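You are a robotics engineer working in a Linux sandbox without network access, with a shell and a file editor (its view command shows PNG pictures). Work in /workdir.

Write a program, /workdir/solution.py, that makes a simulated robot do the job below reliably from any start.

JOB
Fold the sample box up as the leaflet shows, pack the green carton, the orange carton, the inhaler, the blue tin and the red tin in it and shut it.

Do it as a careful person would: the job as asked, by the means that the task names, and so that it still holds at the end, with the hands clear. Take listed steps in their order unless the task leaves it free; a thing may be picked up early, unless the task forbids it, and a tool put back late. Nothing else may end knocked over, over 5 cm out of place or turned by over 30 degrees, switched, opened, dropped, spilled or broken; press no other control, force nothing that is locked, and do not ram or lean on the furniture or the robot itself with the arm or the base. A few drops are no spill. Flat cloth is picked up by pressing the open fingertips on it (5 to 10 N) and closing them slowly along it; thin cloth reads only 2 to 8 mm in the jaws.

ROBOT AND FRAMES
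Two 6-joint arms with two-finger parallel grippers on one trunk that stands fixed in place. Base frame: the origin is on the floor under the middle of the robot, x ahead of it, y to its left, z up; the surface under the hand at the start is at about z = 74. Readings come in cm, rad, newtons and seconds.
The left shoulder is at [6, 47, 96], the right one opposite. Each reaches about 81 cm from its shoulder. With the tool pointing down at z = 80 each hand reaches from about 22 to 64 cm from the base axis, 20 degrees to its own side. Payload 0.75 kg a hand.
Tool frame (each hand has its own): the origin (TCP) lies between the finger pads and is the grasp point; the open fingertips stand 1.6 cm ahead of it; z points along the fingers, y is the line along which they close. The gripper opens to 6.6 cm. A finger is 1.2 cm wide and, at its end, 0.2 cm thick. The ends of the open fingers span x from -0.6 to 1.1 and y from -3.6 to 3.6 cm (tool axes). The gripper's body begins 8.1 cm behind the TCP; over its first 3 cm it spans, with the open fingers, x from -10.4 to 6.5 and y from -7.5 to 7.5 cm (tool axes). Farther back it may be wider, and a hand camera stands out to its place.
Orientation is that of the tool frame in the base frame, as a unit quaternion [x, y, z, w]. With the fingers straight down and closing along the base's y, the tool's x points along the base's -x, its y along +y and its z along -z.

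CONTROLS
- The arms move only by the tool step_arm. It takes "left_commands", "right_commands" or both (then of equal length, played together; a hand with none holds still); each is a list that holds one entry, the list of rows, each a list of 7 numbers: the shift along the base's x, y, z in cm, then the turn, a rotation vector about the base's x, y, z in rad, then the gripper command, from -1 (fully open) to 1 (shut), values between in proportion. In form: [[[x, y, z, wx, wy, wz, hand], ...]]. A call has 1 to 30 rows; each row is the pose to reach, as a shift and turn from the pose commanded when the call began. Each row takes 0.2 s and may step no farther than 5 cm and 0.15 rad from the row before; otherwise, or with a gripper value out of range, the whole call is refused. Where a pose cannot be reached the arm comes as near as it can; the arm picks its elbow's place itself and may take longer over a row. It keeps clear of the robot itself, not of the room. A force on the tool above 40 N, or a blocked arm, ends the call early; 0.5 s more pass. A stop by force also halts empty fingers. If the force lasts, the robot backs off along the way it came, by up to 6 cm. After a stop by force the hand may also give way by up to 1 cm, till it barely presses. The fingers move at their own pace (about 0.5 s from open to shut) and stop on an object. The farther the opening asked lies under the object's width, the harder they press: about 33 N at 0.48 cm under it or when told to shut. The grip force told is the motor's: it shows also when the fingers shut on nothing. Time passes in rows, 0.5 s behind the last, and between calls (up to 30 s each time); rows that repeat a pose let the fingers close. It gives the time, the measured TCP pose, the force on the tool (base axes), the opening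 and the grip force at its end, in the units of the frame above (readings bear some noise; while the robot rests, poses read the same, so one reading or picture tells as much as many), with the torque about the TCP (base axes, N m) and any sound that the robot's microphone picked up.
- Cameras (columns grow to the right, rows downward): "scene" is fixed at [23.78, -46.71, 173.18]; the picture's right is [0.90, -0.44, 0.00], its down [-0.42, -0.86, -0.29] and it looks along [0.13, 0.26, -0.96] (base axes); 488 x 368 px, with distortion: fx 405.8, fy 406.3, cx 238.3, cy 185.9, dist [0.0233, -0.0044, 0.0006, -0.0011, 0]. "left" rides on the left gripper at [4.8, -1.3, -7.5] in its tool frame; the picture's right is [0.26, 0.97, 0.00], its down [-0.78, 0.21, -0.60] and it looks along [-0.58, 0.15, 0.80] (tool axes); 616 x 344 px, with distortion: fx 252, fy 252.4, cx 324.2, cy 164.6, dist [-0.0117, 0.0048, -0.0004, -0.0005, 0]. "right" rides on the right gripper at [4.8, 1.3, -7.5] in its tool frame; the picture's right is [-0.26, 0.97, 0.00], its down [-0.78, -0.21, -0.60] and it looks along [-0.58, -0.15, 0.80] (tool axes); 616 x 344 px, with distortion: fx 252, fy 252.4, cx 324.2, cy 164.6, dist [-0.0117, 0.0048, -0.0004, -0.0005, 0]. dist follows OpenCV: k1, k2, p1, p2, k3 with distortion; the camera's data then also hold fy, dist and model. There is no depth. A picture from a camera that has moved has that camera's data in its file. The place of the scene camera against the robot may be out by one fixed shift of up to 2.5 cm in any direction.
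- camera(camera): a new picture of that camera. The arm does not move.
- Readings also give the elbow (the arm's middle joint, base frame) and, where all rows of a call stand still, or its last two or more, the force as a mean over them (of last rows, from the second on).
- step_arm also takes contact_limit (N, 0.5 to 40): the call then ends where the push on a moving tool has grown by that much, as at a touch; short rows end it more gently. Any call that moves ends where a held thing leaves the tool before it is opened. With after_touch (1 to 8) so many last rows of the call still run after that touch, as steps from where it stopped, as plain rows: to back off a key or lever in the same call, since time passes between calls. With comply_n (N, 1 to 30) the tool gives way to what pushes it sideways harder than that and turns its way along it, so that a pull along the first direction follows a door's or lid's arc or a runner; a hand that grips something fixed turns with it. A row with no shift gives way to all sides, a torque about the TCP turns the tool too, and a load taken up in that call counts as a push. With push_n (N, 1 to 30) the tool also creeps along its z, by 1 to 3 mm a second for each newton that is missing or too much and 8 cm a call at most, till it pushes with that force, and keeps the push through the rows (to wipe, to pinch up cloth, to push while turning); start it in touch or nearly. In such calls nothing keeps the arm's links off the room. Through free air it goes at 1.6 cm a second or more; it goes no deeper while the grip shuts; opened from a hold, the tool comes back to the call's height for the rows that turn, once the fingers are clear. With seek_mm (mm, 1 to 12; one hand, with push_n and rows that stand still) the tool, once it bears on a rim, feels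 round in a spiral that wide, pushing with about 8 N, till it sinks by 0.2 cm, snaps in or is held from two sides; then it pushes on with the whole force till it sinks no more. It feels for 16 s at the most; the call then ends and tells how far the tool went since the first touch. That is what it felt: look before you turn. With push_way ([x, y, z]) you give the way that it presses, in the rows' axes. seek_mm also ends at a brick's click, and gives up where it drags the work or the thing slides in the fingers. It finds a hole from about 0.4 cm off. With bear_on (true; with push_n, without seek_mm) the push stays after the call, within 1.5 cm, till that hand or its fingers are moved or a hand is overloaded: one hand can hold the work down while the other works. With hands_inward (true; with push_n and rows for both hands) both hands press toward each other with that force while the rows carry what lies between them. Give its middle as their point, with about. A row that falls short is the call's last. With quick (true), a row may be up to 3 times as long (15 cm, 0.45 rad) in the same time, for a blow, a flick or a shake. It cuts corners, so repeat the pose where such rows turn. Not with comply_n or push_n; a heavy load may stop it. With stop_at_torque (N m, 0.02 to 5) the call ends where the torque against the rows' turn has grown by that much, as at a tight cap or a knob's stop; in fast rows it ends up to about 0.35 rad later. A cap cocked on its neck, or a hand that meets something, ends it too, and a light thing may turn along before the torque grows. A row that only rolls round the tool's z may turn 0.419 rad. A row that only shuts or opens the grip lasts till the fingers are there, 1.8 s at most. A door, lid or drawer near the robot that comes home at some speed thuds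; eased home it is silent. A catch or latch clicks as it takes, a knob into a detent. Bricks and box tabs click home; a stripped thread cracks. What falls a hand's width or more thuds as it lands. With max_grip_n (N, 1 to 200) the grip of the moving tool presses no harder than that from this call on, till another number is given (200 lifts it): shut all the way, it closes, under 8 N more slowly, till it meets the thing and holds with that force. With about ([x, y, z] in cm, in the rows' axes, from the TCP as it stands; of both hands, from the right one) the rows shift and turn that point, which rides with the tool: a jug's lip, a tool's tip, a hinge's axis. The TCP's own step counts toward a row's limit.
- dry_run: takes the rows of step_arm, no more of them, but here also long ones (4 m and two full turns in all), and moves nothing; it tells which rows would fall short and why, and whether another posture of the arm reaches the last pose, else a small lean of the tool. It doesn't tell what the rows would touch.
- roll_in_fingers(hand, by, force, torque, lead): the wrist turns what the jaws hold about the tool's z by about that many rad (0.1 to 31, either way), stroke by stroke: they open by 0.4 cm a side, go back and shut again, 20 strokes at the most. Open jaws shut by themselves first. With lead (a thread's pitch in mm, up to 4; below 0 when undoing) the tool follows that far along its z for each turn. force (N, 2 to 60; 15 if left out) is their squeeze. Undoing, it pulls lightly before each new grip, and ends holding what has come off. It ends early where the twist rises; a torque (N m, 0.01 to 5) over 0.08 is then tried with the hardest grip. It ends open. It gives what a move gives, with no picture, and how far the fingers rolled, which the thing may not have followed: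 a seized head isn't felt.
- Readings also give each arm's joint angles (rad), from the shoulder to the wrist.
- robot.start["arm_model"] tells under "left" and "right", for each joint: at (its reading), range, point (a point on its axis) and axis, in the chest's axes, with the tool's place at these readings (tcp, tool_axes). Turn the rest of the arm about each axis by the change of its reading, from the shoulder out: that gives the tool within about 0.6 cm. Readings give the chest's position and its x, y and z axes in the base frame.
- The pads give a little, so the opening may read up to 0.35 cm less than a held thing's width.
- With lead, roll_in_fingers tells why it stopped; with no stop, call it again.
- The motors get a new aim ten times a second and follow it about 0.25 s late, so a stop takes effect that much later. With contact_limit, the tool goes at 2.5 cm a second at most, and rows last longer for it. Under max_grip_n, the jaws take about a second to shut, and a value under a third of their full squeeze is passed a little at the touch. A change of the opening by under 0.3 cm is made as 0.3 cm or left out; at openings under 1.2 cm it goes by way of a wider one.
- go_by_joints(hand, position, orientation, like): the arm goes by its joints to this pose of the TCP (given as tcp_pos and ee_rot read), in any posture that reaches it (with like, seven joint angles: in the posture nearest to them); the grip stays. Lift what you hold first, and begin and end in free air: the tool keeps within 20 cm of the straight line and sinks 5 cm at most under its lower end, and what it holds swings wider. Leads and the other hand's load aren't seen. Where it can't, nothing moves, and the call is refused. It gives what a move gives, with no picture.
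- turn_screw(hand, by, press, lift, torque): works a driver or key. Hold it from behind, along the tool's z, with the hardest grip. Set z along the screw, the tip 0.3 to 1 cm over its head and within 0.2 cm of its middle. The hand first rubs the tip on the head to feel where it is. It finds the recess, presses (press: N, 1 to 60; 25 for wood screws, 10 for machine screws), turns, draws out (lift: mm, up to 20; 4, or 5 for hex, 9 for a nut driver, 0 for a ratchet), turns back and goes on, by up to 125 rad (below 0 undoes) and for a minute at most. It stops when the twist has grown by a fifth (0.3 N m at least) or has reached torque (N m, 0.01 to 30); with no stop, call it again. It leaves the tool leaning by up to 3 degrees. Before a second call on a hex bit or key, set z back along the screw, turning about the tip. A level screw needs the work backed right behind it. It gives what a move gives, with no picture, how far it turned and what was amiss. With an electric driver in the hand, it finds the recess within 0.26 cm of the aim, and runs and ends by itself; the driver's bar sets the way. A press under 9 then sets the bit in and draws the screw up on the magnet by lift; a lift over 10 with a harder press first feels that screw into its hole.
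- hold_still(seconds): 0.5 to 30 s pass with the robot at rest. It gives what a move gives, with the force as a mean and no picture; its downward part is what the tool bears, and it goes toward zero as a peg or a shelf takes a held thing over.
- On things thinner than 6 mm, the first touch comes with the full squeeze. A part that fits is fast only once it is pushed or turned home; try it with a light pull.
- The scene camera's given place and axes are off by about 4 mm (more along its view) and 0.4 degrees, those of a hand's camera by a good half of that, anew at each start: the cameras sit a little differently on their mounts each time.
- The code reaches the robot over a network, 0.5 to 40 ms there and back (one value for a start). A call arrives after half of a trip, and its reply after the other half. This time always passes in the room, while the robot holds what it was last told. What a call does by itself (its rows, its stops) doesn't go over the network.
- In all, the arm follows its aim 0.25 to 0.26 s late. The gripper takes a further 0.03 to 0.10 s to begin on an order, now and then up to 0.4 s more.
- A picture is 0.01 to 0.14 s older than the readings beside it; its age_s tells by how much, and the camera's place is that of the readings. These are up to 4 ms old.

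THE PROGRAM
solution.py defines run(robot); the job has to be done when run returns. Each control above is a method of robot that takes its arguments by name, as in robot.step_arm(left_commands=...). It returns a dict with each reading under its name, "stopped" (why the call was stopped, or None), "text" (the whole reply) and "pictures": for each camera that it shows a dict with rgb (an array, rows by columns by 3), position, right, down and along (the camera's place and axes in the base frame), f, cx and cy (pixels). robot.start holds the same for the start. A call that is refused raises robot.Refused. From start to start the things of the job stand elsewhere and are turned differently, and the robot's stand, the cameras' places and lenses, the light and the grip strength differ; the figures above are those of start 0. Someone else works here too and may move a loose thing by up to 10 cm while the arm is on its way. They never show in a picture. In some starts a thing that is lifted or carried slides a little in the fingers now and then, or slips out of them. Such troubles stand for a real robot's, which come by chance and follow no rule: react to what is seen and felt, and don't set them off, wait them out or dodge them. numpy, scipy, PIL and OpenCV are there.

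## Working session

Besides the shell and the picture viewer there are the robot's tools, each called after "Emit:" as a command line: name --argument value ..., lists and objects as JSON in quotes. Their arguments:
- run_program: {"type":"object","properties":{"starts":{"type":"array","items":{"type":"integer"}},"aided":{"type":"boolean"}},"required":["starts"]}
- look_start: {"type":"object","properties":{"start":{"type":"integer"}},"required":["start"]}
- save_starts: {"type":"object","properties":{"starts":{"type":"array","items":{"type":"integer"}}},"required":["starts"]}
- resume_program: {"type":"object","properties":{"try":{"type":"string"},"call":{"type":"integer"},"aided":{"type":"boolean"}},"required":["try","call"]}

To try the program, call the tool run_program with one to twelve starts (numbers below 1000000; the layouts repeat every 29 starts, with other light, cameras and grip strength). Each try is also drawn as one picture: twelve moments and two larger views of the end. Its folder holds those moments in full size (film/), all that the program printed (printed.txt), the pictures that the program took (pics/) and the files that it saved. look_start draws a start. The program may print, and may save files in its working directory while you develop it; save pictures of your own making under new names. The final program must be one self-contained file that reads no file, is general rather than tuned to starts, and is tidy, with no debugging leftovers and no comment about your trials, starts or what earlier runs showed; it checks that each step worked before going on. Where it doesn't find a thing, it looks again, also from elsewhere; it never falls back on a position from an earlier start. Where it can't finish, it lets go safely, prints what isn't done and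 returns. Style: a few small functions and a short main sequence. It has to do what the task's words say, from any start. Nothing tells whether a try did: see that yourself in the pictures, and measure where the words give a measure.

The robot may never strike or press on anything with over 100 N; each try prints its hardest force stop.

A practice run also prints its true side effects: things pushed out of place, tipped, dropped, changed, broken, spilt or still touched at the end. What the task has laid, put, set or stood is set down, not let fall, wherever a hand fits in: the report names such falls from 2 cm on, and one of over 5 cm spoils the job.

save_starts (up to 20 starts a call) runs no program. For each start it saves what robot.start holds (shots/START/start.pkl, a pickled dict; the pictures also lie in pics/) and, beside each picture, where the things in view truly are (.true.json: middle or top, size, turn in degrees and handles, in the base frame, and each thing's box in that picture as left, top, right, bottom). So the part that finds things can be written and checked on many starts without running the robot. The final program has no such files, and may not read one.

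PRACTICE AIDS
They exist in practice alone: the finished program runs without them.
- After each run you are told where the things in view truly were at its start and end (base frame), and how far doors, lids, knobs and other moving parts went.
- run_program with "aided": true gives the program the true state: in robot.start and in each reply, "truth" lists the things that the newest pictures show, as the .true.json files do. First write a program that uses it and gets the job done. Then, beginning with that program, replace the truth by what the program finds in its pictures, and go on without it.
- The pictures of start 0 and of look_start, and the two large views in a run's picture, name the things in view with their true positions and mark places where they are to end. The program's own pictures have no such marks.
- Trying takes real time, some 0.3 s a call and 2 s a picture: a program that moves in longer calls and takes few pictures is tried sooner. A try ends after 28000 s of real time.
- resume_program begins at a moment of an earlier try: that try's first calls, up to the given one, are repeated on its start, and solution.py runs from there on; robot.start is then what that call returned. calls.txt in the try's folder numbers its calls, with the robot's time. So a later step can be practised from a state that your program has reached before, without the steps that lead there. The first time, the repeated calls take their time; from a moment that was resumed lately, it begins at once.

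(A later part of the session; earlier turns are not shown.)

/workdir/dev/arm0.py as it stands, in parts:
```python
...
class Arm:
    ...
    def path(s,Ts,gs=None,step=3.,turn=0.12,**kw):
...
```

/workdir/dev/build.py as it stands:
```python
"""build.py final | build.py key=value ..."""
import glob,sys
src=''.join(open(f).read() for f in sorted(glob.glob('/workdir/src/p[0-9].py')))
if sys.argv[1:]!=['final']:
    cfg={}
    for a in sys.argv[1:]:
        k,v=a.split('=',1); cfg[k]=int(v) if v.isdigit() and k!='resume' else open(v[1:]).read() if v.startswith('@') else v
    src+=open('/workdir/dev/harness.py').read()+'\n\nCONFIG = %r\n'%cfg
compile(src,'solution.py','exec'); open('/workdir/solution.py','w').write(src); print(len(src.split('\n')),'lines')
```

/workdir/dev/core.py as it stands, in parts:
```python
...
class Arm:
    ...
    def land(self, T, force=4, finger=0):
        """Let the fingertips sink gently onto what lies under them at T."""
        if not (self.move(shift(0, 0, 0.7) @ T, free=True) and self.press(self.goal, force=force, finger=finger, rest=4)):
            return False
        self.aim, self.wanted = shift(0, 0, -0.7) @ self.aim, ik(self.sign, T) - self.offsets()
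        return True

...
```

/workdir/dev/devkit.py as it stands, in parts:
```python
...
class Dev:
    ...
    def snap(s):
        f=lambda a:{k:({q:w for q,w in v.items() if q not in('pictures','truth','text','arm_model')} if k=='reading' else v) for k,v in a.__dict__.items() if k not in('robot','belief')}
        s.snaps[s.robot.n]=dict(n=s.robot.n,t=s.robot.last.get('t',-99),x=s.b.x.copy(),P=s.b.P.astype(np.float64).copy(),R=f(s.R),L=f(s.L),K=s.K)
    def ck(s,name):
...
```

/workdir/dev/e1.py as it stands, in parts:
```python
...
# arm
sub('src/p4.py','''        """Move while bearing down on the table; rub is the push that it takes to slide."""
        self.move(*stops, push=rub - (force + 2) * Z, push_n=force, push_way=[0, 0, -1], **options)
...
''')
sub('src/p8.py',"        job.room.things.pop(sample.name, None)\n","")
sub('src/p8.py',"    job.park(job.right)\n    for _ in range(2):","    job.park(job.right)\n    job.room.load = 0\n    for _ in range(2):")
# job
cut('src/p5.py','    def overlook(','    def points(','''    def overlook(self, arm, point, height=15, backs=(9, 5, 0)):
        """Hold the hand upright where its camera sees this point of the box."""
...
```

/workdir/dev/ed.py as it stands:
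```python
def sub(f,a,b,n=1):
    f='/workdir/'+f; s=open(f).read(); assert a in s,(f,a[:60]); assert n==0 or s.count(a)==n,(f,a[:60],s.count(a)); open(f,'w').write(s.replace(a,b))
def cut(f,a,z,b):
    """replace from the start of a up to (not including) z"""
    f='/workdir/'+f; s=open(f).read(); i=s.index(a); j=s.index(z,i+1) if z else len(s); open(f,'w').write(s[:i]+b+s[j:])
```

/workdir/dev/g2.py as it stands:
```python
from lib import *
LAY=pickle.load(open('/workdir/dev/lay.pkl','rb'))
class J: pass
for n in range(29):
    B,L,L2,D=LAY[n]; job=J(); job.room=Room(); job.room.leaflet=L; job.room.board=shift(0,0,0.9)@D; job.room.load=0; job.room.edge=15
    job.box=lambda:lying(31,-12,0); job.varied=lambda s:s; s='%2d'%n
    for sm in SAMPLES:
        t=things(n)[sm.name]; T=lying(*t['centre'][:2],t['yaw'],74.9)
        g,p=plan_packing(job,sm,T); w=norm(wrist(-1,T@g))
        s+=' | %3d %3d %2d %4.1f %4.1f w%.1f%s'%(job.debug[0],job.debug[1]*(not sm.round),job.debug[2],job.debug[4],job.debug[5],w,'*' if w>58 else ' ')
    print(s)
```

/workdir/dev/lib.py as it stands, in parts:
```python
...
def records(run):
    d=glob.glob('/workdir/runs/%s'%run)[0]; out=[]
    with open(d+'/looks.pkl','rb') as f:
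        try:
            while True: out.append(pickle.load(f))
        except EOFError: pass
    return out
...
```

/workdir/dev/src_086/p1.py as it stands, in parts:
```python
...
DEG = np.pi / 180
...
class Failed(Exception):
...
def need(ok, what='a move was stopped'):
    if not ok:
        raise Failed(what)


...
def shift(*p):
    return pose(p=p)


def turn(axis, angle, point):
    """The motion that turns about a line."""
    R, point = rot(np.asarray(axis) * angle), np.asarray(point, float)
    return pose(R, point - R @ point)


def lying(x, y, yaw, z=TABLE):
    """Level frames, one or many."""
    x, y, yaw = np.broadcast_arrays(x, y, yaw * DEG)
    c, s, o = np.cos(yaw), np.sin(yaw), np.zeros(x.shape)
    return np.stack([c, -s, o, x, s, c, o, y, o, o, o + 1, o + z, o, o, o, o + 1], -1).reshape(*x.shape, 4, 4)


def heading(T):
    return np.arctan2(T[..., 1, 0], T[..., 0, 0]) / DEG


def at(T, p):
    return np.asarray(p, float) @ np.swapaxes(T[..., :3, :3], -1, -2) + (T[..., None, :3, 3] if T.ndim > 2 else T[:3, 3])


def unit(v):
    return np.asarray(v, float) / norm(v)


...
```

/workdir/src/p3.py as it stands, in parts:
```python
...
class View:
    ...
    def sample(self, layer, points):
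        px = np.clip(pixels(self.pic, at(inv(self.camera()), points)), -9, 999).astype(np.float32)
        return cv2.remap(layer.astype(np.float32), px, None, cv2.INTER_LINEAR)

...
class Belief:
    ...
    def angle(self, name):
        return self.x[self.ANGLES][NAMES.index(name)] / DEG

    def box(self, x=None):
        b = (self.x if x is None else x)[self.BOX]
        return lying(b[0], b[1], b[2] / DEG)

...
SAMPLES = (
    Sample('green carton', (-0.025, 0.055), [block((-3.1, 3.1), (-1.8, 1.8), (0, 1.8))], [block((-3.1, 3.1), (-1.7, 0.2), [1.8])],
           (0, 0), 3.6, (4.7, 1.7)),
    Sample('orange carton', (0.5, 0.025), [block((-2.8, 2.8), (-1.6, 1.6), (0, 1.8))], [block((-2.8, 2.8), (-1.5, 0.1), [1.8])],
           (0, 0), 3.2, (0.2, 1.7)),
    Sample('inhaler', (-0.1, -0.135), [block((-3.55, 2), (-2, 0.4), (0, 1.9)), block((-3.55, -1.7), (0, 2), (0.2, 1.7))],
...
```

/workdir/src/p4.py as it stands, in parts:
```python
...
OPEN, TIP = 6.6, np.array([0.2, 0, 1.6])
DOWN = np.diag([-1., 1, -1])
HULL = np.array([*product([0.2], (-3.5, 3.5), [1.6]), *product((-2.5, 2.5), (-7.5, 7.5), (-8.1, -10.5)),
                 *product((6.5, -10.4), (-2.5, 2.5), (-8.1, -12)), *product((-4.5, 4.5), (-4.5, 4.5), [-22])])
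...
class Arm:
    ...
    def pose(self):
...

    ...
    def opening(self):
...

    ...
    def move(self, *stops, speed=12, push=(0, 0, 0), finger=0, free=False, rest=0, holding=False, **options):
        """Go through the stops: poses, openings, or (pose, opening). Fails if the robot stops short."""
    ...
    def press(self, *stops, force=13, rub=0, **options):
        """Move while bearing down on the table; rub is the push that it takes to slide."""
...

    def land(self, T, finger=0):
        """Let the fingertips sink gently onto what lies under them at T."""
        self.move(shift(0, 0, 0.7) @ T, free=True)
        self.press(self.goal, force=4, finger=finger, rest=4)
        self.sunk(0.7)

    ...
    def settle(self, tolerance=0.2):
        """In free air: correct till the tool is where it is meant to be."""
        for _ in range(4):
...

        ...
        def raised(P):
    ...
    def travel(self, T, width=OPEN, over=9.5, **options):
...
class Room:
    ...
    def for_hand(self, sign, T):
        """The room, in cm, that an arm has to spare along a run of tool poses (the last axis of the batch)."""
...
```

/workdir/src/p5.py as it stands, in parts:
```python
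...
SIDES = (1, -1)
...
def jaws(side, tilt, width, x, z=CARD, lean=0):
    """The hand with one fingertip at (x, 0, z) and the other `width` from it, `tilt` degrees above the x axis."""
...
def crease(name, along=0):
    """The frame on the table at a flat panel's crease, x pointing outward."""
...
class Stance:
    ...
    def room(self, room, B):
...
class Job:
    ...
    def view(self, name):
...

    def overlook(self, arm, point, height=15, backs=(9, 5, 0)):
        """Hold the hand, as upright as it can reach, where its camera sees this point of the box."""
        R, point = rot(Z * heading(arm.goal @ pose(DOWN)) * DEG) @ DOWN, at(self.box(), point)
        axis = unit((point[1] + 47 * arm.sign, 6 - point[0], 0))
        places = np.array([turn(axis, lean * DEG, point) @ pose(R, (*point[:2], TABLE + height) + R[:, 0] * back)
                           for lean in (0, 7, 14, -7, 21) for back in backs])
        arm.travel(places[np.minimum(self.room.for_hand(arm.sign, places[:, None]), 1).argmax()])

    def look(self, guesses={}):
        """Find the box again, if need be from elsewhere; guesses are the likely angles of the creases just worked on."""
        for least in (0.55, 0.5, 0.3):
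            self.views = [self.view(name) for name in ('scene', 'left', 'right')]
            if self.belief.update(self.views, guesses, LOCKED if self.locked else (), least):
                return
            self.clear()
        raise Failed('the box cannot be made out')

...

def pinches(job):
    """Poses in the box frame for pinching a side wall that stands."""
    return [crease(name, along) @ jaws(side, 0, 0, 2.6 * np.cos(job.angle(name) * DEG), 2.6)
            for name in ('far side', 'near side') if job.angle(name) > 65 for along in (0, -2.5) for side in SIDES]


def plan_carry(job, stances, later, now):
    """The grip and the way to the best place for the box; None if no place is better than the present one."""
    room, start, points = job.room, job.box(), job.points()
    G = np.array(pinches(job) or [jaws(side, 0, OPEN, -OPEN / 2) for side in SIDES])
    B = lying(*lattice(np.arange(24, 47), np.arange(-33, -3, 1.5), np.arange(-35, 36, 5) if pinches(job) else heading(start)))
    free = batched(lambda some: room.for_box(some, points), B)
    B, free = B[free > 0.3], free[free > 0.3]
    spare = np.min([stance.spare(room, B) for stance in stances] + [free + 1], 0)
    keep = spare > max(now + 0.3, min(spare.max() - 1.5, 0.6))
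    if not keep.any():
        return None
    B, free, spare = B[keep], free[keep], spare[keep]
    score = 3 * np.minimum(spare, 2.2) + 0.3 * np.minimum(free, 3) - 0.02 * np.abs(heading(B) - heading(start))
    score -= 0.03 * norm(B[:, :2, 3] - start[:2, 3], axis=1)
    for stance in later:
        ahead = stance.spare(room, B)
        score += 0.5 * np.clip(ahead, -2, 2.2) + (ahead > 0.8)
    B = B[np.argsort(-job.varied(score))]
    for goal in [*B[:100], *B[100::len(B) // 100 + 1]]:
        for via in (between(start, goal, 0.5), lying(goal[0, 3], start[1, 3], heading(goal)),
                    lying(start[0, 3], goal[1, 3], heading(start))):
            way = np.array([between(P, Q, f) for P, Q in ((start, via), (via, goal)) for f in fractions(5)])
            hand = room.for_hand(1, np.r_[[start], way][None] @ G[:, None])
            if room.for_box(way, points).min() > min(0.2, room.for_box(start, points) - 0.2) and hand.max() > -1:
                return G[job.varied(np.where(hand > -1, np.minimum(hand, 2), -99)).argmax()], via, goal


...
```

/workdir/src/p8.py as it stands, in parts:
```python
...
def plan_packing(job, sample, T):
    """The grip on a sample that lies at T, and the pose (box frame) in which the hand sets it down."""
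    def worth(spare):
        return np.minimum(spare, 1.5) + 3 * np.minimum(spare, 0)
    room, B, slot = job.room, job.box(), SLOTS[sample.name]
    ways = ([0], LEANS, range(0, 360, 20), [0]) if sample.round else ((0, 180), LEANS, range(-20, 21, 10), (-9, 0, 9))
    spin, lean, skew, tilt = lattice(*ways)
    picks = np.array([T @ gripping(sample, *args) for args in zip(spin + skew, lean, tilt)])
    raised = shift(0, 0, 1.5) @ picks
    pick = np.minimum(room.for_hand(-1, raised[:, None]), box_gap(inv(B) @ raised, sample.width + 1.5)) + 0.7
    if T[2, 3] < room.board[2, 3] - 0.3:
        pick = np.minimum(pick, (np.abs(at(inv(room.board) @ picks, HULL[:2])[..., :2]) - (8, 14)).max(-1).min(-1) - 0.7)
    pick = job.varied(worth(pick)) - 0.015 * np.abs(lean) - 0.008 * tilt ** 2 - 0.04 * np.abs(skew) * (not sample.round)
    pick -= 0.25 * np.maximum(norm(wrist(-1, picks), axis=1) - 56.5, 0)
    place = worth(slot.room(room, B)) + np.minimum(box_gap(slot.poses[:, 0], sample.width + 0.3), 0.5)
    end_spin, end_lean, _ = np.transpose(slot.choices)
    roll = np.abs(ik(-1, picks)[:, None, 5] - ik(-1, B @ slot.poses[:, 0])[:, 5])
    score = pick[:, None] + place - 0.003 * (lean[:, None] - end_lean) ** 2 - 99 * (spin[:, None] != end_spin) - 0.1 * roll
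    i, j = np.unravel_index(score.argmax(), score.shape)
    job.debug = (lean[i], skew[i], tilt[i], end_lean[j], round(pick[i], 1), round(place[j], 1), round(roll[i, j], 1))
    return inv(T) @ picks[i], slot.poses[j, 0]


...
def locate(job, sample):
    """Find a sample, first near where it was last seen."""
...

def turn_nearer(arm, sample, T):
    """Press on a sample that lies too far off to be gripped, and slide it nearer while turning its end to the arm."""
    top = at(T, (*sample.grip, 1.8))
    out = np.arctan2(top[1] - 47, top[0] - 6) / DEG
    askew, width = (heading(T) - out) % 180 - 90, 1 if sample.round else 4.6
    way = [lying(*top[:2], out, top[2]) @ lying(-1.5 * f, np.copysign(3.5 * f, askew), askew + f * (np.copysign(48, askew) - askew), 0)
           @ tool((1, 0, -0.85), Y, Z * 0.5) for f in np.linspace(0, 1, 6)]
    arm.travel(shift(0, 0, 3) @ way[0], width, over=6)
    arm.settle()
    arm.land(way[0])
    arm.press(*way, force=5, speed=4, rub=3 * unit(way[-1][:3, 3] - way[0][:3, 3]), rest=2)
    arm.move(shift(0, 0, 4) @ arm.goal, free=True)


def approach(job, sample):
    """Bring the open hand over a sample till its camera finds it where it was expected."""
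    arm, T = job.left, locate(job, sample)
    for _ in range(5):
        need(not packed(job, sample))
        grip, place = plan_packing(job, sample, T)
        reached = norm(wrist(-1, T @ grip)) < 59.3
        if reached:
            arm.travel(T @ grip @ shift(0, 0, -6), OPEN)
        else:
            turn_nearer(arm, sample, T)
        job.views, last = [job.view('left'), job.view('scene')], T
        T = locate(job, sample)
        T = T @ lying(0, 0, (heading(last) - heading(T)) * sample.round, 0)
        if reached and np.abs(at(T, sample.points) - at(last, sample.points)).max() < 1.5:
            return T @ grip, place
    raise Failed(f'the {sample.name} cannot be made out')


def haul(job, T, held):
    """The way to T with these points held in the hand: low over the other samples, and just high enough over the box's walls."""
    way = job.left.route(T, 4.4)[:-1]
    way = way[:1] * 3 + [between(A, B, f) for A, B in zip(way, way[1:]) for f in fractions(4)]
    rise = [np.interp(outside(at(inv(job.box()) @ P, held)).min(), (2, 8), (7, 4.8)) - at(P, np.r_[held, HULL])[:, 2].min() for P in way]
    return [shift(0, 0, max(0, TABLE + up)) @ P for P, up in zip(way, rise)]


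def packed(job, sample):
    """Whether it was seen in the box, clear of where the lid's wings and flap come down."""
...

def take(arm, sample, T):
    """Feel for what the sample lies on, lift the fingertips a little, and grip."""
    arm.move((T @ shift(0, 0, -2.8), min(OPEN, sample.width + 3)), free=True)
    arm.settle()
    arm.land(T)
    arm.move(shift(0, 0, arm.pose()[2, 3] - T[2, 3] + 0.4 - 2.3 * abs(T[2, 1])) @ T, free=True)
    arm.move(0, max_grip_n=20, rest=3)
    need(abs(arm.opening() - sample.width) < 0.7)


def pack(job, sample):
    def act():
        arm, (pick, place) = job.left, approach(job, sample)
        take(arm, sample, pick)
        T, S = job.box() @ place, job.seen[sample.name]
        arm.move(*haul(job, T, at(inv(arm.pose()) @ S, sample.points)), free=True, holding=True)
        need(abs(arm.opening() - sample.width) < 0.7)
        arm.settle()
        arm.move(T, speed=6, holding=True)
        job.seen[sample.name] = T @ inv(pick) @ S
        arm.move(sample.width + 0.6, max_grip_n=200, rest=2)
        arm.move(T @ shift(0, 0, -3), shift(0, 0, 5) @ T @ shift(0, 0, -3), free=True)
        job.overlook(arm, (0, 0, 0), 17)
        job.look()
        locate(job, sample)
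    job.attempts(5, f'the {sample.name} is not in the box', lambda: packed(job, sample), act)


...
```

View /tmp/v.png

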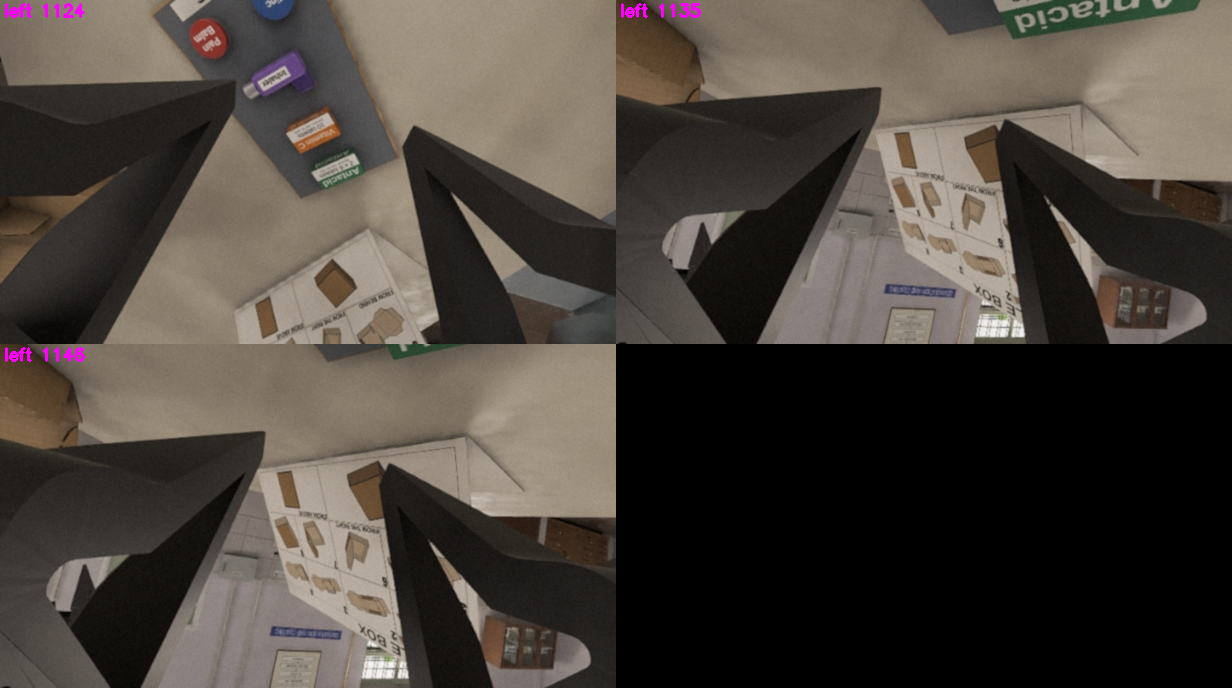

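```bash
cd /workdir; python - <<'EOF'
import sys; sys.path.insert(0,'dev')
from ed import *
f='src/p8.py'
cut(f,"def turn_nearer(","def haul(",'''def approach(job, sample):
    """Bring the open hand over a sample till its camera finds it where it was expected."""
    arm, T = job.left, locate(job, sample)
    for _ in range(5):
        need(not packed(job, sample))
        grip, place = plan_packing(job, sample, T)
        arm.travel(T @ grip @ shift(0, 0, -6), OPEN)
        job.views, last = [job.view('left'), job.view('scene')], T
        T = locate(job, sample)
        T = T @ lying(0, 0, (heading(last) - heading(T)) * sample.round, 0)
        if np.abs(at(T, sample.points) - at(last, sample.points)).max() < 1.5:
            return T @ grip, place
    raise Failed(f'the {sample.name} cannot be made out')


''')
sub(f,"range(-20, 21, 10), (-9, 0, 9))","(-27, -20, -10, 0, 10, 20, 27), range(-18, 19, 9))")
sub(f,"- 0.008 * tilt ** 2 -","- 0.007 * tilt ** 2 -")
cut(f,"def take(","def pack(",'''def take(arm, sample, T):
    """Feel for what the sample lies on, and grip: level jaws just above that, tilted jaws with their lower tip on it."""
    arm.move((T @ shift(0, 0, -2.8), min(OPEN, sample.width + 3)), free=True)
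    arm.settle()
    tilt = T[2, 1]
    arm.land(T, finger=-3 * np.sign(tilt.round(1)))
    if abs(tilt) < 0.05:
        arm.move(shift(0, 0, arm.pose()[2, 3] - T[2, 3] + 0.4) @ T, free=True)
        arm.move(sample.width - 1.2, max_grip_n=20, rest=3)
    else:
        arm.press((shift(0, 0, -1.7 * abs(tilt)) @ arm.goal, sample.width - 1.2), force=4, speed=4, max_grip_n=20, rest=3)
    need(abs(arm.opening() - sample.width) < 0.7)
    arm.width = 0


''')
EOF
cd dev; python g2.py | cut -c1-90 | grep -v '^.. | *-\?[123]0   0  0 .* | *-\?[123]0   0  0 .* | '; cd ..; python dev/build.py resume=086_start21 first=5
```

```text
 2 | -20 -20 -9 -0.5  1.1 w58.0  | -20   0  0  1.2  2.0 w56.4  | -10   0  0  1.4  2.0 w49.
 7 |  20   0 -9  0.5  1.3 w57.1  |  20   0  0  1.2  2.0 w53.6  | -10   0  0  1.4  2.0 w47.
21 | -30 -27 -18 -3.0  1.1 w58.5* | -20 -10 -9  0.0  2.0 w57.3  | -10   0  0  1.4  2.0 w54
25 |  30  20 -9 -0.6  1.3 w57.5  |  20   0  0  0.9  2.0 w57.7  | -10   0  0  1.4  2.0 w56.
1895 lines
```

Emit:
resume_program --try "086_start21" --call 725 --aided true

```text
start 21: the program ran to its end; ended at 1339 s after 149 calls; force stops 0; side effects: none; picture: runs/088_start21/film.png
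truly, at the start (base frame, cm): sample box middle [36.7, -21.5, 74.1], turned 178.0 degrees; green carton middle [64.5, 11.3, 75.8], turned -127.0 degrees; sample box inside top [36.7, -21.7, 74.3], turned 178.0 degrees; orange carton middle [59.2, 15.2, 75.8], turned -127.0 degrees; inhaler middle [53.5, 18.9, 75.8], turned -127.0 degrees; blue tin middle [50.5, 26.3, 75.8], turned -127.0 degrees; red tin middle [46.1, 20.3, 75.8], turned -127.0 degrees; sample box front wall middle [37.0, -11.9, 74.1], turned to -0.0 degrees (shut 90.0, open 0.0); sample box wall top middle [37.1, -9.1, 74.1], turned to -0.0 degrees (shut 90.0, open 0.0); sample box inner wall middle [37.2, -6.3, 74.1], turned to -0.0 degrees (shut 90.0, open 0.0); sample box right front ear middle [25.4, -11.4, 74.1], turned to -0.0 degrees (shut 90.0, open 0.0); sample box right side middle [25.1, -21.1, 74.1], turned to -0.0 degrees (shut 90.0, open 0.0); sample box left front ear middle [48.6, -12.1, 74.1], turned to -0.0 degrees (shut 90.0, open 0.0); sample box left side middle [48.4, -21.8, 74.1], turned to 0.0 degrees (shut 90.0, open 0.0); sample box back wall middle [36.5, -31.1, 74.1], turned to -0.0 degrees (shut 90.0, open 0.0); sample box right back ear middle [24.9, -30.7, 74.1], turned to 0.0 degrees (shut 90.0, open 0.0)
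truly, at the end (base frame, cm): sample box middle [31.5, -10.6, 74.1], turned 177.0 degrees; sample box inside top [31.5, -10.8, 74.3], turned 177.0 degrees; sample box right lid wing middle [23.0, -10.6, 77.2], turned to 97.0 degrees (shut 90.0, open 0.0); sample box lid middle [31.4, -11.3, 79.0], turned to 92.7 degrees (shut 90.0, open 0.0); sample box right side middle [22.3, -10.1, 76.6], turned to 89.6 degrees (shut 90.0, open 0.0); sample box right back ear middle [24.7, -17.1, 76.6], turned to 89.4 degrees (shut 90.0, open 0.0); sample box wall top middle [31.8, -3.8, 79.1], turned to 85.7 degrees (shut 90.0, open 0.0); sample box lid flap middle [31.8, -4.6, 77.0], turned to 86.9 degrees (shut 90.0, open 0.0); sample box inner wall middle [31.8, -4.1, 76.7], turned to 93.4 degrees (shut 90.0, open 0.0); sample box back wall middle [31.1, -17.9, 76.6], turned to 87.5 degrees (shut 90.0, open 0.0); sample box front wall middle [31.9, -3.4, 76.6], turned to 89.4 degrees (shut 90.0, open 0.0); sample box left side middle [40.6, -11.1, 76.6], turned to 89.6 degrees (shut 90.0, open 0.0); sample board middle [55.9, 17.7, 74.4], turned -127.0 degrees
truly, parts that move: sample box front wall turns from 90 (shut) to 0 (open) degrees: -0 at the start, -0 to 90.5 on the way, 89.4 at the end; sample box wall top turns from 90 (shut) to 0 (open) degrees: -0 at the start, -0 to 85.7 on the way, 85.7 at the end; sample box inner wall turns from 90 (shut) to 0 (open) degrees: -0 at the start, -0 to 94.4 on the way, 93.4 at the end; sample box right front ear turns from 90 (shut) to 0 (open) degrees: -0 at the start, -0 to 89.6 on the way, 89.6 at the end; sample box right side turns from 90 (shut) to 0 (open) degrees: -0 at the start, -0 to 89.6 on the way, 89.6 at the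 end; sample box left front ear turns from 90 (shut) to 0 (open) degrees: -0 at the start, -0 to -0 on the way, -0 at the end; sample box left side turns from 90 (shut) to 0 (open) degrees: 0 at the start, 0 to 89.6 on the way, 89.6 at the end; sample box back wall turns from 90 (shut) to 0 (open) degrees: -0 at the start, -0 to 90.5 on the way, 87.5 at the end
```

```bash
cd /workdir; sed 's/np.int64//g; s/np.float64//g' runs/088_start21/log.txt | cut -c1-150 | head -50; cd dev; python cl.py 088_start21 1119 1150 | cut -c1-110
```

```text
resumed 086_start21 0.3 1119.3 1119.6 5
== pack the samples 1120
  locate 1123.9 green carton (64.8 12.2 -127.0) in box (34.0 23.5 -127.0) off (-0.9 -0.4 0.0) z 75.8 tilt 0
  locate 1131.1 green carton (64.2 12.5 -125.0) in box (33.5 23.7 -125.0) off (-0.8 -0.9 2.0) z 75.8 tilt 0
> take green carton ((-30), (-27), (-18), (-20), (-2.7), (1.2), (2.0))
  opening 2.57 dz 0.02
look 1141.6 (30.8 -11.2 -0.1) off (0.6 0.1 0.5) front=89 top=85(-3) inner=94(+3) back=42 lid=26 flap=60 FS=89 FFE=90 FBE=85 FW=90(+3) NS=89 NFE=90 NBE
  locate 1141.6 green carton (65.8 12.0 -127.0) in box (35.0 23.3 -126.9) off (-1.2 0.1 6.0) z 75.8 tilt 0
  locate 1149.7 green carton (64.8 12.0 -133.0) in box (34.0 23.3 -132.9) off (-0.5 -0.7 -0.0) z 75.8 tilt 0
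> take green carton ((30), (-27), (18), (20), (-3.6), (1.3), (4.3))
  opening 4.06 dz -0.50
look 1177.5 (31.1 -10.9 -1.1) off (0.6 0.3 0.0) front=89 top=85(-3) inner=94(+3) back=42 lid=26(-3) flap=60 FS=89 FFE=90 FBE=85 FW=90(+3) NS=89 NFE=90
  locate 1177.5 green carton (36.1 -10.1 103.5) in box (5.0 0.9 104.6) off (0.4 -1.0 11.5) z 75.2 tilt 0
  locate 1177.5 orange carton (59.8 16.0 -125.0) in box (28.1 27.4 -123.9) off (-1.0 -0.0 2.0) z 75.8 tilt 0
  locate 1182.1 orange carton (59.8 15.8 -129.0) in box (28.1 27.2 -127.9) off (-0.8 0.1 -2.0) z 75.8 tilt 0
> take orange carton ((-20), (-10), (-9), (-20), (-0.0), (2.0), (2.2))
  opening 3.14 dz -0.56
look 1204.4 (31.7 -11.0 -2.2) off (0.7 0.1 0.1) front=89 top=85(-3) inner=94(+3) back=42(+3) lid=26(-3) flap=60 FS=89 FFE=90 FBE=85 FW=90(+3) NS=89 NF
  locate 1204.4 orange carton (31.5 -10.0 90.8) in box (-0.2 1.1 93.0) off (-0.0 -0.6 1.8) z 75.2 tilt 0
  locate 1204.4 inhaler (54.0 19.8 -127.0) in box (21.1 31.6 -124.8) off (-1.0 -0.1 0.0) z 75.8 tilt 0
  locate 1210.3 inhaler (54.0 19.8 -123.0) in box (21.1 31.6 -120.8) off (-1.0 -0.1 4.0) z 75.8 tilt 0
> take inhaler ((-10), (0), (0), (-10), (1.4), (2.0), (2.1))
  opening 2.31 dz 0.52
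look 1232.2 (32.0 -11.1 -2.6) off (0.7 0.2 0.2) front=89 top=85(-3) inner=94(+3) back=42(+3) lid=26(-4) flap=60 FS=89 FFE=90 FBE=85 FW=90(+3) NS=89 NF
  locate 1232.2 inhaler (27.1 -9.7 83.8) in box (-4.9 1.1 86.4) off (0.1 -0.3 -4.2) z 75.2 tilt 0
  locate 1232.2 blue tin (51.2 27.2 53.0) in box (17.4 39.2 55.6) off (-1.2 0.0 -180.0) z 75.8 tilt 0
  locate 1236.8 blue tin (50.2 27.5 53.0) in box (16.4 39.4 55.6) off (-0.8 -0.9 -180.0) z 75.8 tilt 0
> take blue tin ((-30), (300), (0), (-30), (1.0), (1.2), (1.0))
  opening 3.66 dz 0.70
look 1259.8 (32.0 -10.8 -2.4) off (0.6 0.4 0.5) front=89 top=85(-3) inner=94(+3) back=42 lid=26(-3) flap=60 FS=89 FFE=90 FBE=85 FW=90(+3) NS=89 NFE=90
  locate 1259.8 blue tin (34.1 -16.3 -2.6) in box (2.4 -5.3 -0.3) off (-0.6 0.2 -179.6) z 75.2 tilt 0
  locate 1259.8 red tin (46.8 21.2 53.0) in box (13.4 32.7 55.4) off (-1.1 -0.1 -180.0) z 75.8 tilt 0
  locate 1263.0 red tin (46.2 21.5 53.0) in box (12.9 32.9 55.4) off (-1.0 -0.6 -180.0) z 75.8 tilt 0
> take red tin ((-30), (260), (0), (-30), (1.0), (2.0), (0.5))
  opening 3.23 dz 0.90
look 1286.1 (32.0 -11.0 -2.6) off (0.7 0.2 0.3) front=89 top=85(-3) inner=94(+3) back=42(+3) lid=26(-4) flap=60 FS=89 FFE=90 FBE=85 FW=90(+3) NS=89 NF
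  locate 1286.1 red tin (29.7 -16.3 7.6) in box (-2.1 -5.4 10.2) off (-0.4 0.3 178.6) z 75.2 tilt 0
  locate 1286.1 green carton (36.9 -10.6 91.5) in box (4.9 0.6 94.1) off (-0.3 -0.9 1.5) z 75.2 tilt 0
  locate 1286.1 orange carton (32.2 -10.0 86.8) in box (0.2 1.1 89.3) off (0.1 -0.6 0.8) z 75.2 tilt 0
  locate 1286.1 inhaler (27.1 -9.7 83.8) in box (-4.9 1.1 86.3) off (0.0 -0.4 -4.2) z 75.2 tilt 0
  locate 1286.1 blue tin (34.9 -16.8 -2.6) in box (3.1 -5.6 -0.1) off (-0.7 0.6 179.4) z 75.2 tilt 0
  locate 1286.1 red tin (29.7 -16.3 7.6) in box (-2.1 -5.4 10.2) off (-0.4 0.3 178.6) z 75.2 tilt 0
  locate 1286.1 green carton (36.9 -10.6 89.5) in box (4.9 0.6 92.1) off (-0.3 -0.9 -0.5) z 75.2 tilt 0
  locate 1286.1 orange carton (32.0 -10.0 90.8) in box (-0.0 1.1 93.3) off (0.1 -0.4 4.8) z 75.2 tilt 0
  locate 1286.1 inhaler (27.1 -9.7 83.8) in box (-4.9 1.1 86.3) off (0.0 -0.4 -4.2) z 75.2 tilt 0
  locate 1286.1 blue tin (34.6 -16.3 -2.6) in box (2.9 -5.1 -0.1) off (-0.4 0.1 179.4) z 75.2 tilt 0
  locate 1286.1 red tin (29.7 -16.3 7.6) in box (-2.1 -5.4 10.2) off (-0.4 0.3 178.6) z 75.2 tilt 0
== shut the lid 1286
> lower_lid 
> tuck_flap 
1121.4 r travel n6  (5.6 -30.5 25.4) (-1.0 -30.0 25.4) w6.57 g0 F(-5 -2 -4) [30.2 -11.3 -0.6 t0] front=89 top=
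1123.9 l travel n10  (22.0 36.8 20.3) (28.5 38.0 20.3) w6.57 g0 F(-16 7 -4) [30.2 -11.3 -0.6 t0] FS=89 
1128.8 l travel n20  (32.5 21.1 8.2) (29.8 26.7 6.2) w6.57 g0 F(1 -2 2) [30.2 -11.3 -0.6 t0]  
1131.1 l travel n7  (26.8 22.7 19.6) (23.3 27.8 17.5) w6.57 g0 F(6 -4 -3) [30.2 -11.3 -0.6 t0]  
1133.4 l take n7  (33.9 21.2 5.6) (30.9 26.7 3.6) w6.57 g0 F(-11 9 4) [30.2 -11.3 -0.6 t0]  
1134.1 l land n1  (35.4 21.3 3.9) (32.5 26.8 1.8) w6.57 g0 F(-13 11 1) [30.2 -11.3 -0.6 t0]  
1135.7 l press n5 push=4 (35.5 21.5 3.6) (32.6 27.0 1.7) w6.53 g0 F(4 -4 8) [30.2 -11.3 -0.6 t0]  
1138.4 l press n9 push=4 max_=20 (34.6 23.2 2.7) (33.4 25.3 1.9) w2.57 g6 F(6 -5 7) [30.2 -11.3 -0.6 t0]  
1139.5 l let_go n2 max_=200 (34.7 22.7 2.9) (32.8 26.1 1.7) w4.09 g1 F(10 -7 -3) [30.2 -11.3 -0.6 t0]  
1140.3 l let_go n1  (34.7 22.9 5.3) (32.8 26.2 4.1) w4.06 g0 F(4 -3 -6) [30.2 -11.3 -0.6 t0]  
1141.6 l let_go n4  (35.0 22.6 14.0) (33.1 26.0 12.8) w4.06 g0 F(1 -1 -6) [30.2 -11.3 -0.6 t0]  
1149.0 l travel n30  (31.0 26.3 9.9) (33.7 20.7 12.0) w6.60 g0 F(2 -1 3) [30.2 -11.3 -0.6 t0]  
1149.7 l travel n1  (30.8 26.3 7.2) (33.5 20.6 9.2) w6.60 g0 F(2 -2 3) [30.2 -11.3 -0.6 t0]  
```

```bash
cd /workdir; tail -5 runs/088_start21/log.txt | cut -c1-170; cd dev; cat > s6.py <<'EOF'
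"""s6.py RUN : where the samples truly lie in the box when the lid is to be shut"""
from lib import *
acc={}
for d in sorted(glob.glob('/workdir/runs/%s*'%sys.argv[1])):
    run=d.split('/')[-1]; recs=[r for r in records(run) if r['after']['step']==5]
    if not recs: continue
    T=recs[-1]['after']['truth']; b=T['sample box']; B=lying(*b['centre'][:2],b['yaw']-180); s='%-12s'%run
    for sm in SAMPLES:
        t=T[sm.name]; p=at(inv(B),t['centre']); s+=' | %4.1f %4.1f t%2d'%(p[0],p[1],t['tilt'])
        if abs(p[0])<9 and abs(p[1])<7: acc.setdefault(sm.name,[]).append(p[:2])
    print(s)
for k,v in acc.items(): print(k,np.mean(v,0),np.std(v,0))
EOF
python s6.py '08[268]_'
```

```text
> lower_lid 
> tuck_flap 
look 1339.0 (32.1 -10.4 -2.4) off (0.6 0.2 0.5) front=89 top=86(-3) inner=93(+4) back=88 lid=93 flap=87 FS=90 FFE=90 FBE=89(-5) FW=90(+3) NS=90 NFE=90 NBE=89 NW=97(+8) | 
DONE 1339
cpu 9 mem 138
082_start1   |  4.8  1.8 t 0 |  0.3  1.4 t 0 | -4.5  1.5 t 0 |  2.8 -4.1 t 0 | -2.3 -3.7 t38
082_start10  |  4.5  1.2 t 0 |  0.0  1.5 t 0 | -4.9  1.4 t 0 |  2.5 -4.3 t 0 | -2.5 -3.5 t39
082_start12  |  4.7  1.9 t 0 |  0.3  2.2 t 0 | -4.6  0.8 t 0 |  3.1 23.4 t 0 | 14.5 26.4 t 0
082_start4   |  4.5  2.3 t 0 |  0.2  1.8 t 0 | -4.6  1.2 t 0 |  2.6 -4.3 t 0 | -2.4 -4.5 t 0
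082_start6   |  4.5  1.6 t 0 |  0.1  1.8 t 0 | -4.6  0.7 t 0 |  2.5 -4.5 t 0 | -2.5 -4.8 t 0
082_start7   |  4.5  1.3 t 0 |  0.0  1.4 t 0 | -4.7  1.5 t 0 |  2.3 -4.2 t 0 | -2.5 -3.5 t39
082_start8   |  4.4  1.9 t 0 |  0.1  1.4 t 0 | -4.7  1.1 t 0 |  2.4 -3.5 t 0 | -2.5 -4.0 t38
082_start9   |  4.4  1.8 t 0 |  0.0  1.6 t 0 | -4.7  1.8 t 0 |  2.4 -4.1 t 0 | -2.5 -3.5 t37
086_start0   |  4.5  1.8 t 0 |  0.1  1.4 t 0 | -4.6  1.1 t 0 |  2.6 -4.0 t 0 | -2.2 -4.5 t 0
086_start11  |  4.5  1.6 t 0 |  0.0  1.3 t 0 | -4.9  1.7 t 0 |  2.8 -4.6 t 0 | -2.5 -4.2 t 0
086_start14  |  4.3  1.8 t 0 | -0.0  1.4 t 0 | -4.6  1.3 t 0 |  2.5 -3.8 t 0 | -2.5 -3.9 t35
086_start15  |  4.4  2.3 t 0 | -0.1  2.6 t 0 | -4.9  1.2 t 0 |  1.0 -2.0 t 0 | -2.4 -4.7 t 0
086_start16  |  4.5  1.5 t 0 |  0.0  1.4 t 0 | -4.7  1.3 t 0 |  2.6 -4.0 t 0 | -2.5 -4.1 t 0
086_start17  |  4.7  1.5 t 0 |  0.1  1.6 t 0 | -4.6  1.3 t 0 |  2.6 -4.3 t 0 | -2.5 -3.9 t35
086_start18  |  4.5  1.9 t 0 |  0.0  1.2 t 0 | -4.8  1.3 t 0 |  2.4 -4.3 t 0 | -2.7 -4.4 t 0
086_start19  |  4.5  1.9 t 0 | -0.1  1.7 t 0 | -4.6  1.1 t 0 |  2.1 -3.7 t 0 | -2.5 -4.3 t 0
086_start21  | 36.4 20.0 t17 | 28.5 27.0 t 0 | 22.8 30.6 t 0 | 19.6 37.9 t 0 | 15.3 31.9 t 0
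086_start25  |  4.6  1.8 t 0 |  0.1  1.6 t 0 | -4.5  0.6 t 0 |  2.7 -4.8 t 0 | -2.4 -4.3 t40
086_start3   |  4.8  1.5 t 0 |  0.4  1.4 t 0 | -4.4  1.4 t 0 |  2.9 -4.2 t 0 | -2.1 -4.2 t 0
086_start5   |  4.4  1.5 t 0 |  0.0  1.6 t 0 | -4.6  0.9 t 0 |  3.0 -4.6 t 0 | -2.3 -4.3 t 0
088_start21  |  4.6  1.1 t 0 |  0.2  1.2 t 0 | -4.7  1.3 t 0 |  3.2 -4.7 t 0 | -1.8 -5.0 t 0
green carton [4.54 1.69] [0.13 0.3 ]
orange carton [0.08 1.57] [0.12 0.33]
inhaler [-4.67  1.23] [0.13 0.29]
blue tin [ 2.52 -4.12] [0.43 0.59]
red tin [-2.4  -4.17] [0.18 0.43]
```

```bash
cd /workdir; python - <<'EOF'
import sys; sys.path.insert(0,'dev')
from ed import *
sub('src/p4.py',"def land(self, T, finger=0):","def land(self, T, finger=0, force=4):")
sub('src/p4.py',"self.press(self.goal, force=4, finger=finger, rest=4)","self.press(self.goal, force=force, finger=finger, rest=4)")
cut('src/p8.py',"    tilt = T[2, 1]\n","    need(abs(arm.opening()",'''    tilt = T[2, 1]
    if abs(tilt) < 0.05:
        arm.land(T)
        arm.move(shift(0, 0, arm.pose()[2, 3] - T[2, 3] + 0.4) @ T, free=True)
        arm.move(sample.width - 1.2, max_grip_n=20, rest=3)
    else:
        arm.land(T, -3 * np.sign(tilt), 7)
        arm.press((shift(0, 0, -1.7 * abs(tilt)) @ arm.goal, sample.width - 1.2), force=5, speed=4, max_grip_n=20, rest=3)
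''')
EOF
python dev/build.py; python dev/mock2.py 2 x | tail -12 | cut -c1-150; cp -r src dev/src_089
```

```text
1896 lines
> carry (40.0 -21.0 15.0)
look 931.6 (40.0 -21.0 15.0) front=90 top=82 inner=97 back=38 lid=30 flap=52 FS=90 FFE=90 FBE=86 FW=97 NS=90 NFE=90 NBE=86 NW=97 | 0.00
> lower_lid 
> tuck_flap 
look 985.5 (40.0 -21.0 15.0) front=90 top=82 inner=97 back=88 lid=92 flap=88 FS=90 FFE=90 FBE=86 FW=97 NS=90 NFE=90 NBE=86 NW=97 | 0.00
DONE 986
cpu 7 mem 121
call 427 right LIMIT [ 0.24  0.13  1.98 -0.    0.87 -3.1 ] travel overlook
call 428 right LIMIT [ 0.24  0.16  1.96  0.    0.88 -3.09] travel act
call 539 left LIMIT [ 1.27  1.22  0.45 -0.01  1.27  0.05] act attempts
call 540 left LIMIT [ 1.27  1.22  0.45 -0.01  1.27  0.05] act attempts
635 calls
```

```bash
cd /workdir; python dev/mock2.py 2 x | sed -n '/== crease/,$p' | cut -c1-120 | grep -v '^> \(stroke\|bend\)' | sed 's/np.int64//g; s/np.float64//g' | tail -42; for n in 12 13 20 22 23 24 26 27 28 14; do echo "-- $n"; python dev/mock2.py $n x | sed -n '/== raise/,$p' | grep '^> carry\|^==\|LIMIT\|STOP\|CRASH' | tr '\n' ' ' | cut -c1-420; echo; done
```

```text
  locate 842.1 orange carton (28.6 -11.8 110.0) in box (0.2 1.7 90.0)
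  locate 842.1 inhaler (39.5 7.9 -159.0) in box (17.2 16.5 -179.0)
  locate 846.0 inhaler (39.5 7.9 -159.0) in box (17.2 16.5 -179.0)
> take inhaler ((-10), (0), (0), (-10), (1.4), (-0.4), (1.
  opening 2.4 dz -0.06
look 867.8 (29.0 -13.5 20.0) front=90 top=82 inner=97 back=38 lid=30 flap=52 FS=90 FFE=90 FBE=86 FW=97 NS=90 NFE=90 NBE=
  locate 867.8 inhaler (24.2 -13.8 110.0) in box (-4.6 1.4 90.0)
  locate 867.8 blue tin (40.9 15.7 -159.0) in box (21.2 23.3 -179.0)
  locate 870.3 blue tin (40.9 15.7 -159.0) in box (21.2 23.3 -179.0)
> take blue tin ((-30), (100), (0), (-30), (1.0), (1.2), (
  opening 3.8 dz -0.02
look 892.7 (29.0 -13.5 20.0) front=90 top=82 inner=97 back=38 lid=30 flap=52 FS=90 FFE=90 FBE=86 FW=97 NS=90 NFE=90 NBE=
  locate 892.7 blue tin (32.6 -16.6 -170.0) in box (2.3 -4.1 170.0)
  locate 892.7 red tin (34.0 13.0 -159.0) in box (13.8 23.2 -179.0)
  locate 895.8 red tin (34.0 13.0 -159.0) in box (13.8 23.2 -179.0)
> take red tin ((-30), (140), (0), (-30), (1.0), (0.3), (1
  opening 3.4 dz 0.10
look 918.4 (29.0 -13.5 20.0) front=90 top=82 inner=97 back=38 lid=30 flap=52 FS=90 FFE=90 FBE=86 FW=97 NS=90 NFE=90 NBE=
  locate 918.4 red tin (28.7 -18.7 150.0) in box (-2.1 -4.8 130.0)
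  locate 918.4 green carton (32.9 -10.3 129.8) in box (4.8 1.7 109.8)
  locate 918.4 orange carton (28.6 -11.8 110.0) in box (0.2 1.7 90.0)
  locate 918.4 inhaler (24.2 -13.8 110.0) in box (-4.6 1.4 90.0)
  locate 918.4 blue tin (32.6 -16.6 -170.0) in box (2.3 -4.1 170.0)
  locate 918.4 red tin (28.7 -18.7 150.0) in box (-2.1 -4.8 130.0)
  locate 918.4 green carton (32.9 -10.3 129.8) in box (4.8 1.7 109.8)
  locate 918.4 orange carton (28.6 -11.8 110.0) in box (0.2 1.7 90.0)
  locate 918.4 inhaler (24.2 -13.8 110.0) in box (-4.6 1.4 90.0)
  locate 918.4 blue tin (32.6 -16.6 -170.0) in box (2.3 -4.1 170.0)
  locate 918.4 red tin (28.7 -18.7 150.0) in box (-2.1 -4.8 130.0)
== shut the lid 918
> carry (40.0 -21.0 15.0)
look 931.6 (40.0 -21.0 15.0) front=90 top=82 inner=97 back=38 lid=30 flap=52 FS=90 FFE=90 FBE=86 FW=97 NS=90 NFE=90 NBE=
> lower_lid 
> tuck_flap 
look 985.5 (40.0 -21.0 15.0) front=90 top=82 inner=97 back=88 lid=92 flap=88 FS=90 FFE=90 FBE=86 FW=97 NS=90 NFE=90 NBE=
DONE 986
cpu 7 mem 121
call 427 right LIMIT [ 0.24  0.13  1.98 -0.    0.87 -3.1 ] travel overlook
call 428 right LIMIT [ 0.24  0.16  1.96  0.    0.88 -3.09] travel act
call 539 left LIMIT [ 1.27  1.22  0.45 -0.01  1.27  0.05] act attempts
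call 540 left LIMIT [ 1.27  1.22  0.45 -0.01  1.27  0.05] act attempts
635 calls
-- 12
== raise the lid 687 > carry (31.0 -12.0 0.0) == pack the samples 796 == shut the lid 932 

-- 13
== raise the lid 674 > carry (31.0 -12.0 0.0) == pack the samples 770 == shut the lid 907 

-- 20
== raise the lid 661 > carry (31.0 -12.0 0.0) == pack the samples 761 == shut the lid 897 

-- 22
== raise the lid 638 > carry (31.0 -12.0 0.0) == pack the samples 738 == shut the lid 883 

-- 23
== raise the lid 656 > carry (31.0 -12.0 0.0) == pack the samples 754 == shut the lid 879 

-- 24
== raise the lid 649 > carry (31.0 -12.0 0.0) == pack the samples 749 == shut the lid 882 

-- 26
== raise the lid 652 > carry (31.0 -12.0 -5.0) == pack the samples 751 == shut the lid 878 

-- 27
== raise the lid 662 > carry (31.0 -12.0 0.0) == pack the samples 762 == shut the lid 896 

-- 28
== raise the lid 659 > carry (31.0 -12.0 0.0) == pack the samples 760 == shut the lid 905 

-- 14
== raise the lid 666 > carry (32.0 -13.5 5.0) > carry (31.0 -12.0 -5.0) == pack the samples 776 == shut the lid 912 
```

```bash
cd /workdir; python - <<'EOF'
import sys; sys.path.insert(0,'dev')
from ed import *
f='src/p5.py'
cut(f,"    def overlook(self","    def look(self",'''    def overlook(self, arm, point, height=15, backs=(9, 5, 0)):
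        """Hold the hand, as upright as it can reach, where its camera sees this point of the box."""
        facing, point = heading(arm.goal @ pose(DOWN)), at(self.box(), point)
        axis = unit((point[1] + 47 * arm.sign, 6 - point[0], 0))
        places = np.array([turn(axis, lean * DEG, point) @ lying(*point[:2], facing + spin) @ pose(DOWN, (-back, 0, height))
                           for spin in (0, 25, -25) for lean in (0, 7, 14, -7, 21) for back in backs])
        arm.travel(places[np.minimum(self.room.for_hand(arm.sign, places[:, None]), 1).argmax()])

''')
cut(f,"def pinches(job)","def plan_carry",'''def pinches(job):
    """Poses in the box frame for pinching a side wall that stands, clear of the lid once that is raised."""
    grips = [crease(name, along) @ jaws(side, 0, 0, 2.6 * np.cos(job.angle(name) * DEG), 2.6) for name in ('far side', 'near side')
             if job.angle(name) > 65 for along in (0, -2.5, 2.5)[:2 + job.locked] for side in SIDES]
    return [T for T in grips if job.angle('back') < 20 or at(T, HULL)[:, 1].min() > -8.5]


''')
EOF
python dev/build.py; for n in 2 14 25; do echo "-- $n"; python dev/mock2.py $n x | grep '^> carry\|^==\|LIMIT\|STOP\|CRASH\|DONE' | tr '\n' ' ' | cut -c1-900; echo; done; rm -r dev/src_089; cp -r src dev/src_089
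```

```text
1897 lines
-- 2
== s 0 == fold the walls 0 > carry (44.0 -33.0 -5.0) == lock the front wall 318 > carry (30.0 -16.5 -15.0) == crease the lid 453 > carry (37.0 -33.0 20.0) == raise the lid 663 > carry (29.0 -13.5 25.0) > carry (30.0 -15.0 25.0) > carry (29.0 -13.5 20.0) == pack the samples 780 == shut the lid 909 > carry (40.0 -21.0 15.0) DONE 976 call 538 left LIMIT [ 1.27  1.22  0.45 -0.01  1.27  0.05] act attempts call 539 left LIMIT [ 1.27  1.22  0.45 -0.01  1.27  0.05] act attempts 

-- 14
== s 0 == fold the walls 0 > carry (34.0 -16.5 -15.0) > carry (36.0 -19.5 0.0) == lock the front wall 330 > carry (32.0 -12.0 0.0) == crease the lid 458 > carry (35.0 -7.5 10.0) == raise the lid 671 > carry (32.0 -13.5 5.0) > carry (31.0 -12.0 -5.0) == pack the samples 780 == shut the lid 916 DONE 974 

-- 25
== s 0 == fold the walls 0 > carry (40.0 -18.0 15.0) == lock the front wall 324 > carry (39.0 -7.5 15.0) == crease the lid 456 == raise the lid 656 > carry (31.0 -12.0 0.0) == pack the samples 753 == shut the lid 891 DONE 945 call 318 right LIMIT [ 0.53  0.53  2.06 -1.37  0.14  0.03] press stroke call 320 right LIMIT [ 0.54  0.46  2.12 -1.39  0.15  0.06] press stroke call 339 right LIMIT [ 0.52  0.55  2.   -1.37  0.14  0.02] press bend_over call 340 right LIMIT [ 0.52  0.55  2.   -1.37  0.14  0.02] press bend_over call 341 right LIMIT [ 0.52  0.55  2.03 -1.28  0.14 -0.06] press bend_over call 342 right LIMIT [ 0.52  0.53  2.02 -1.29  0.14 -0.06] press bend_over call 343 right LIMIT [ 0.52  0.53  1.99 -1.38  0.15  0.02] press bend_over call 352 right LIMIT [ 0.53  0.53  2.07 -1.72  0.15  0.38] press bend_over call 353 right LIMIT [ 0.53  0.53  2.04 -1.19  0.15 -0.16] press bend_over 
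```

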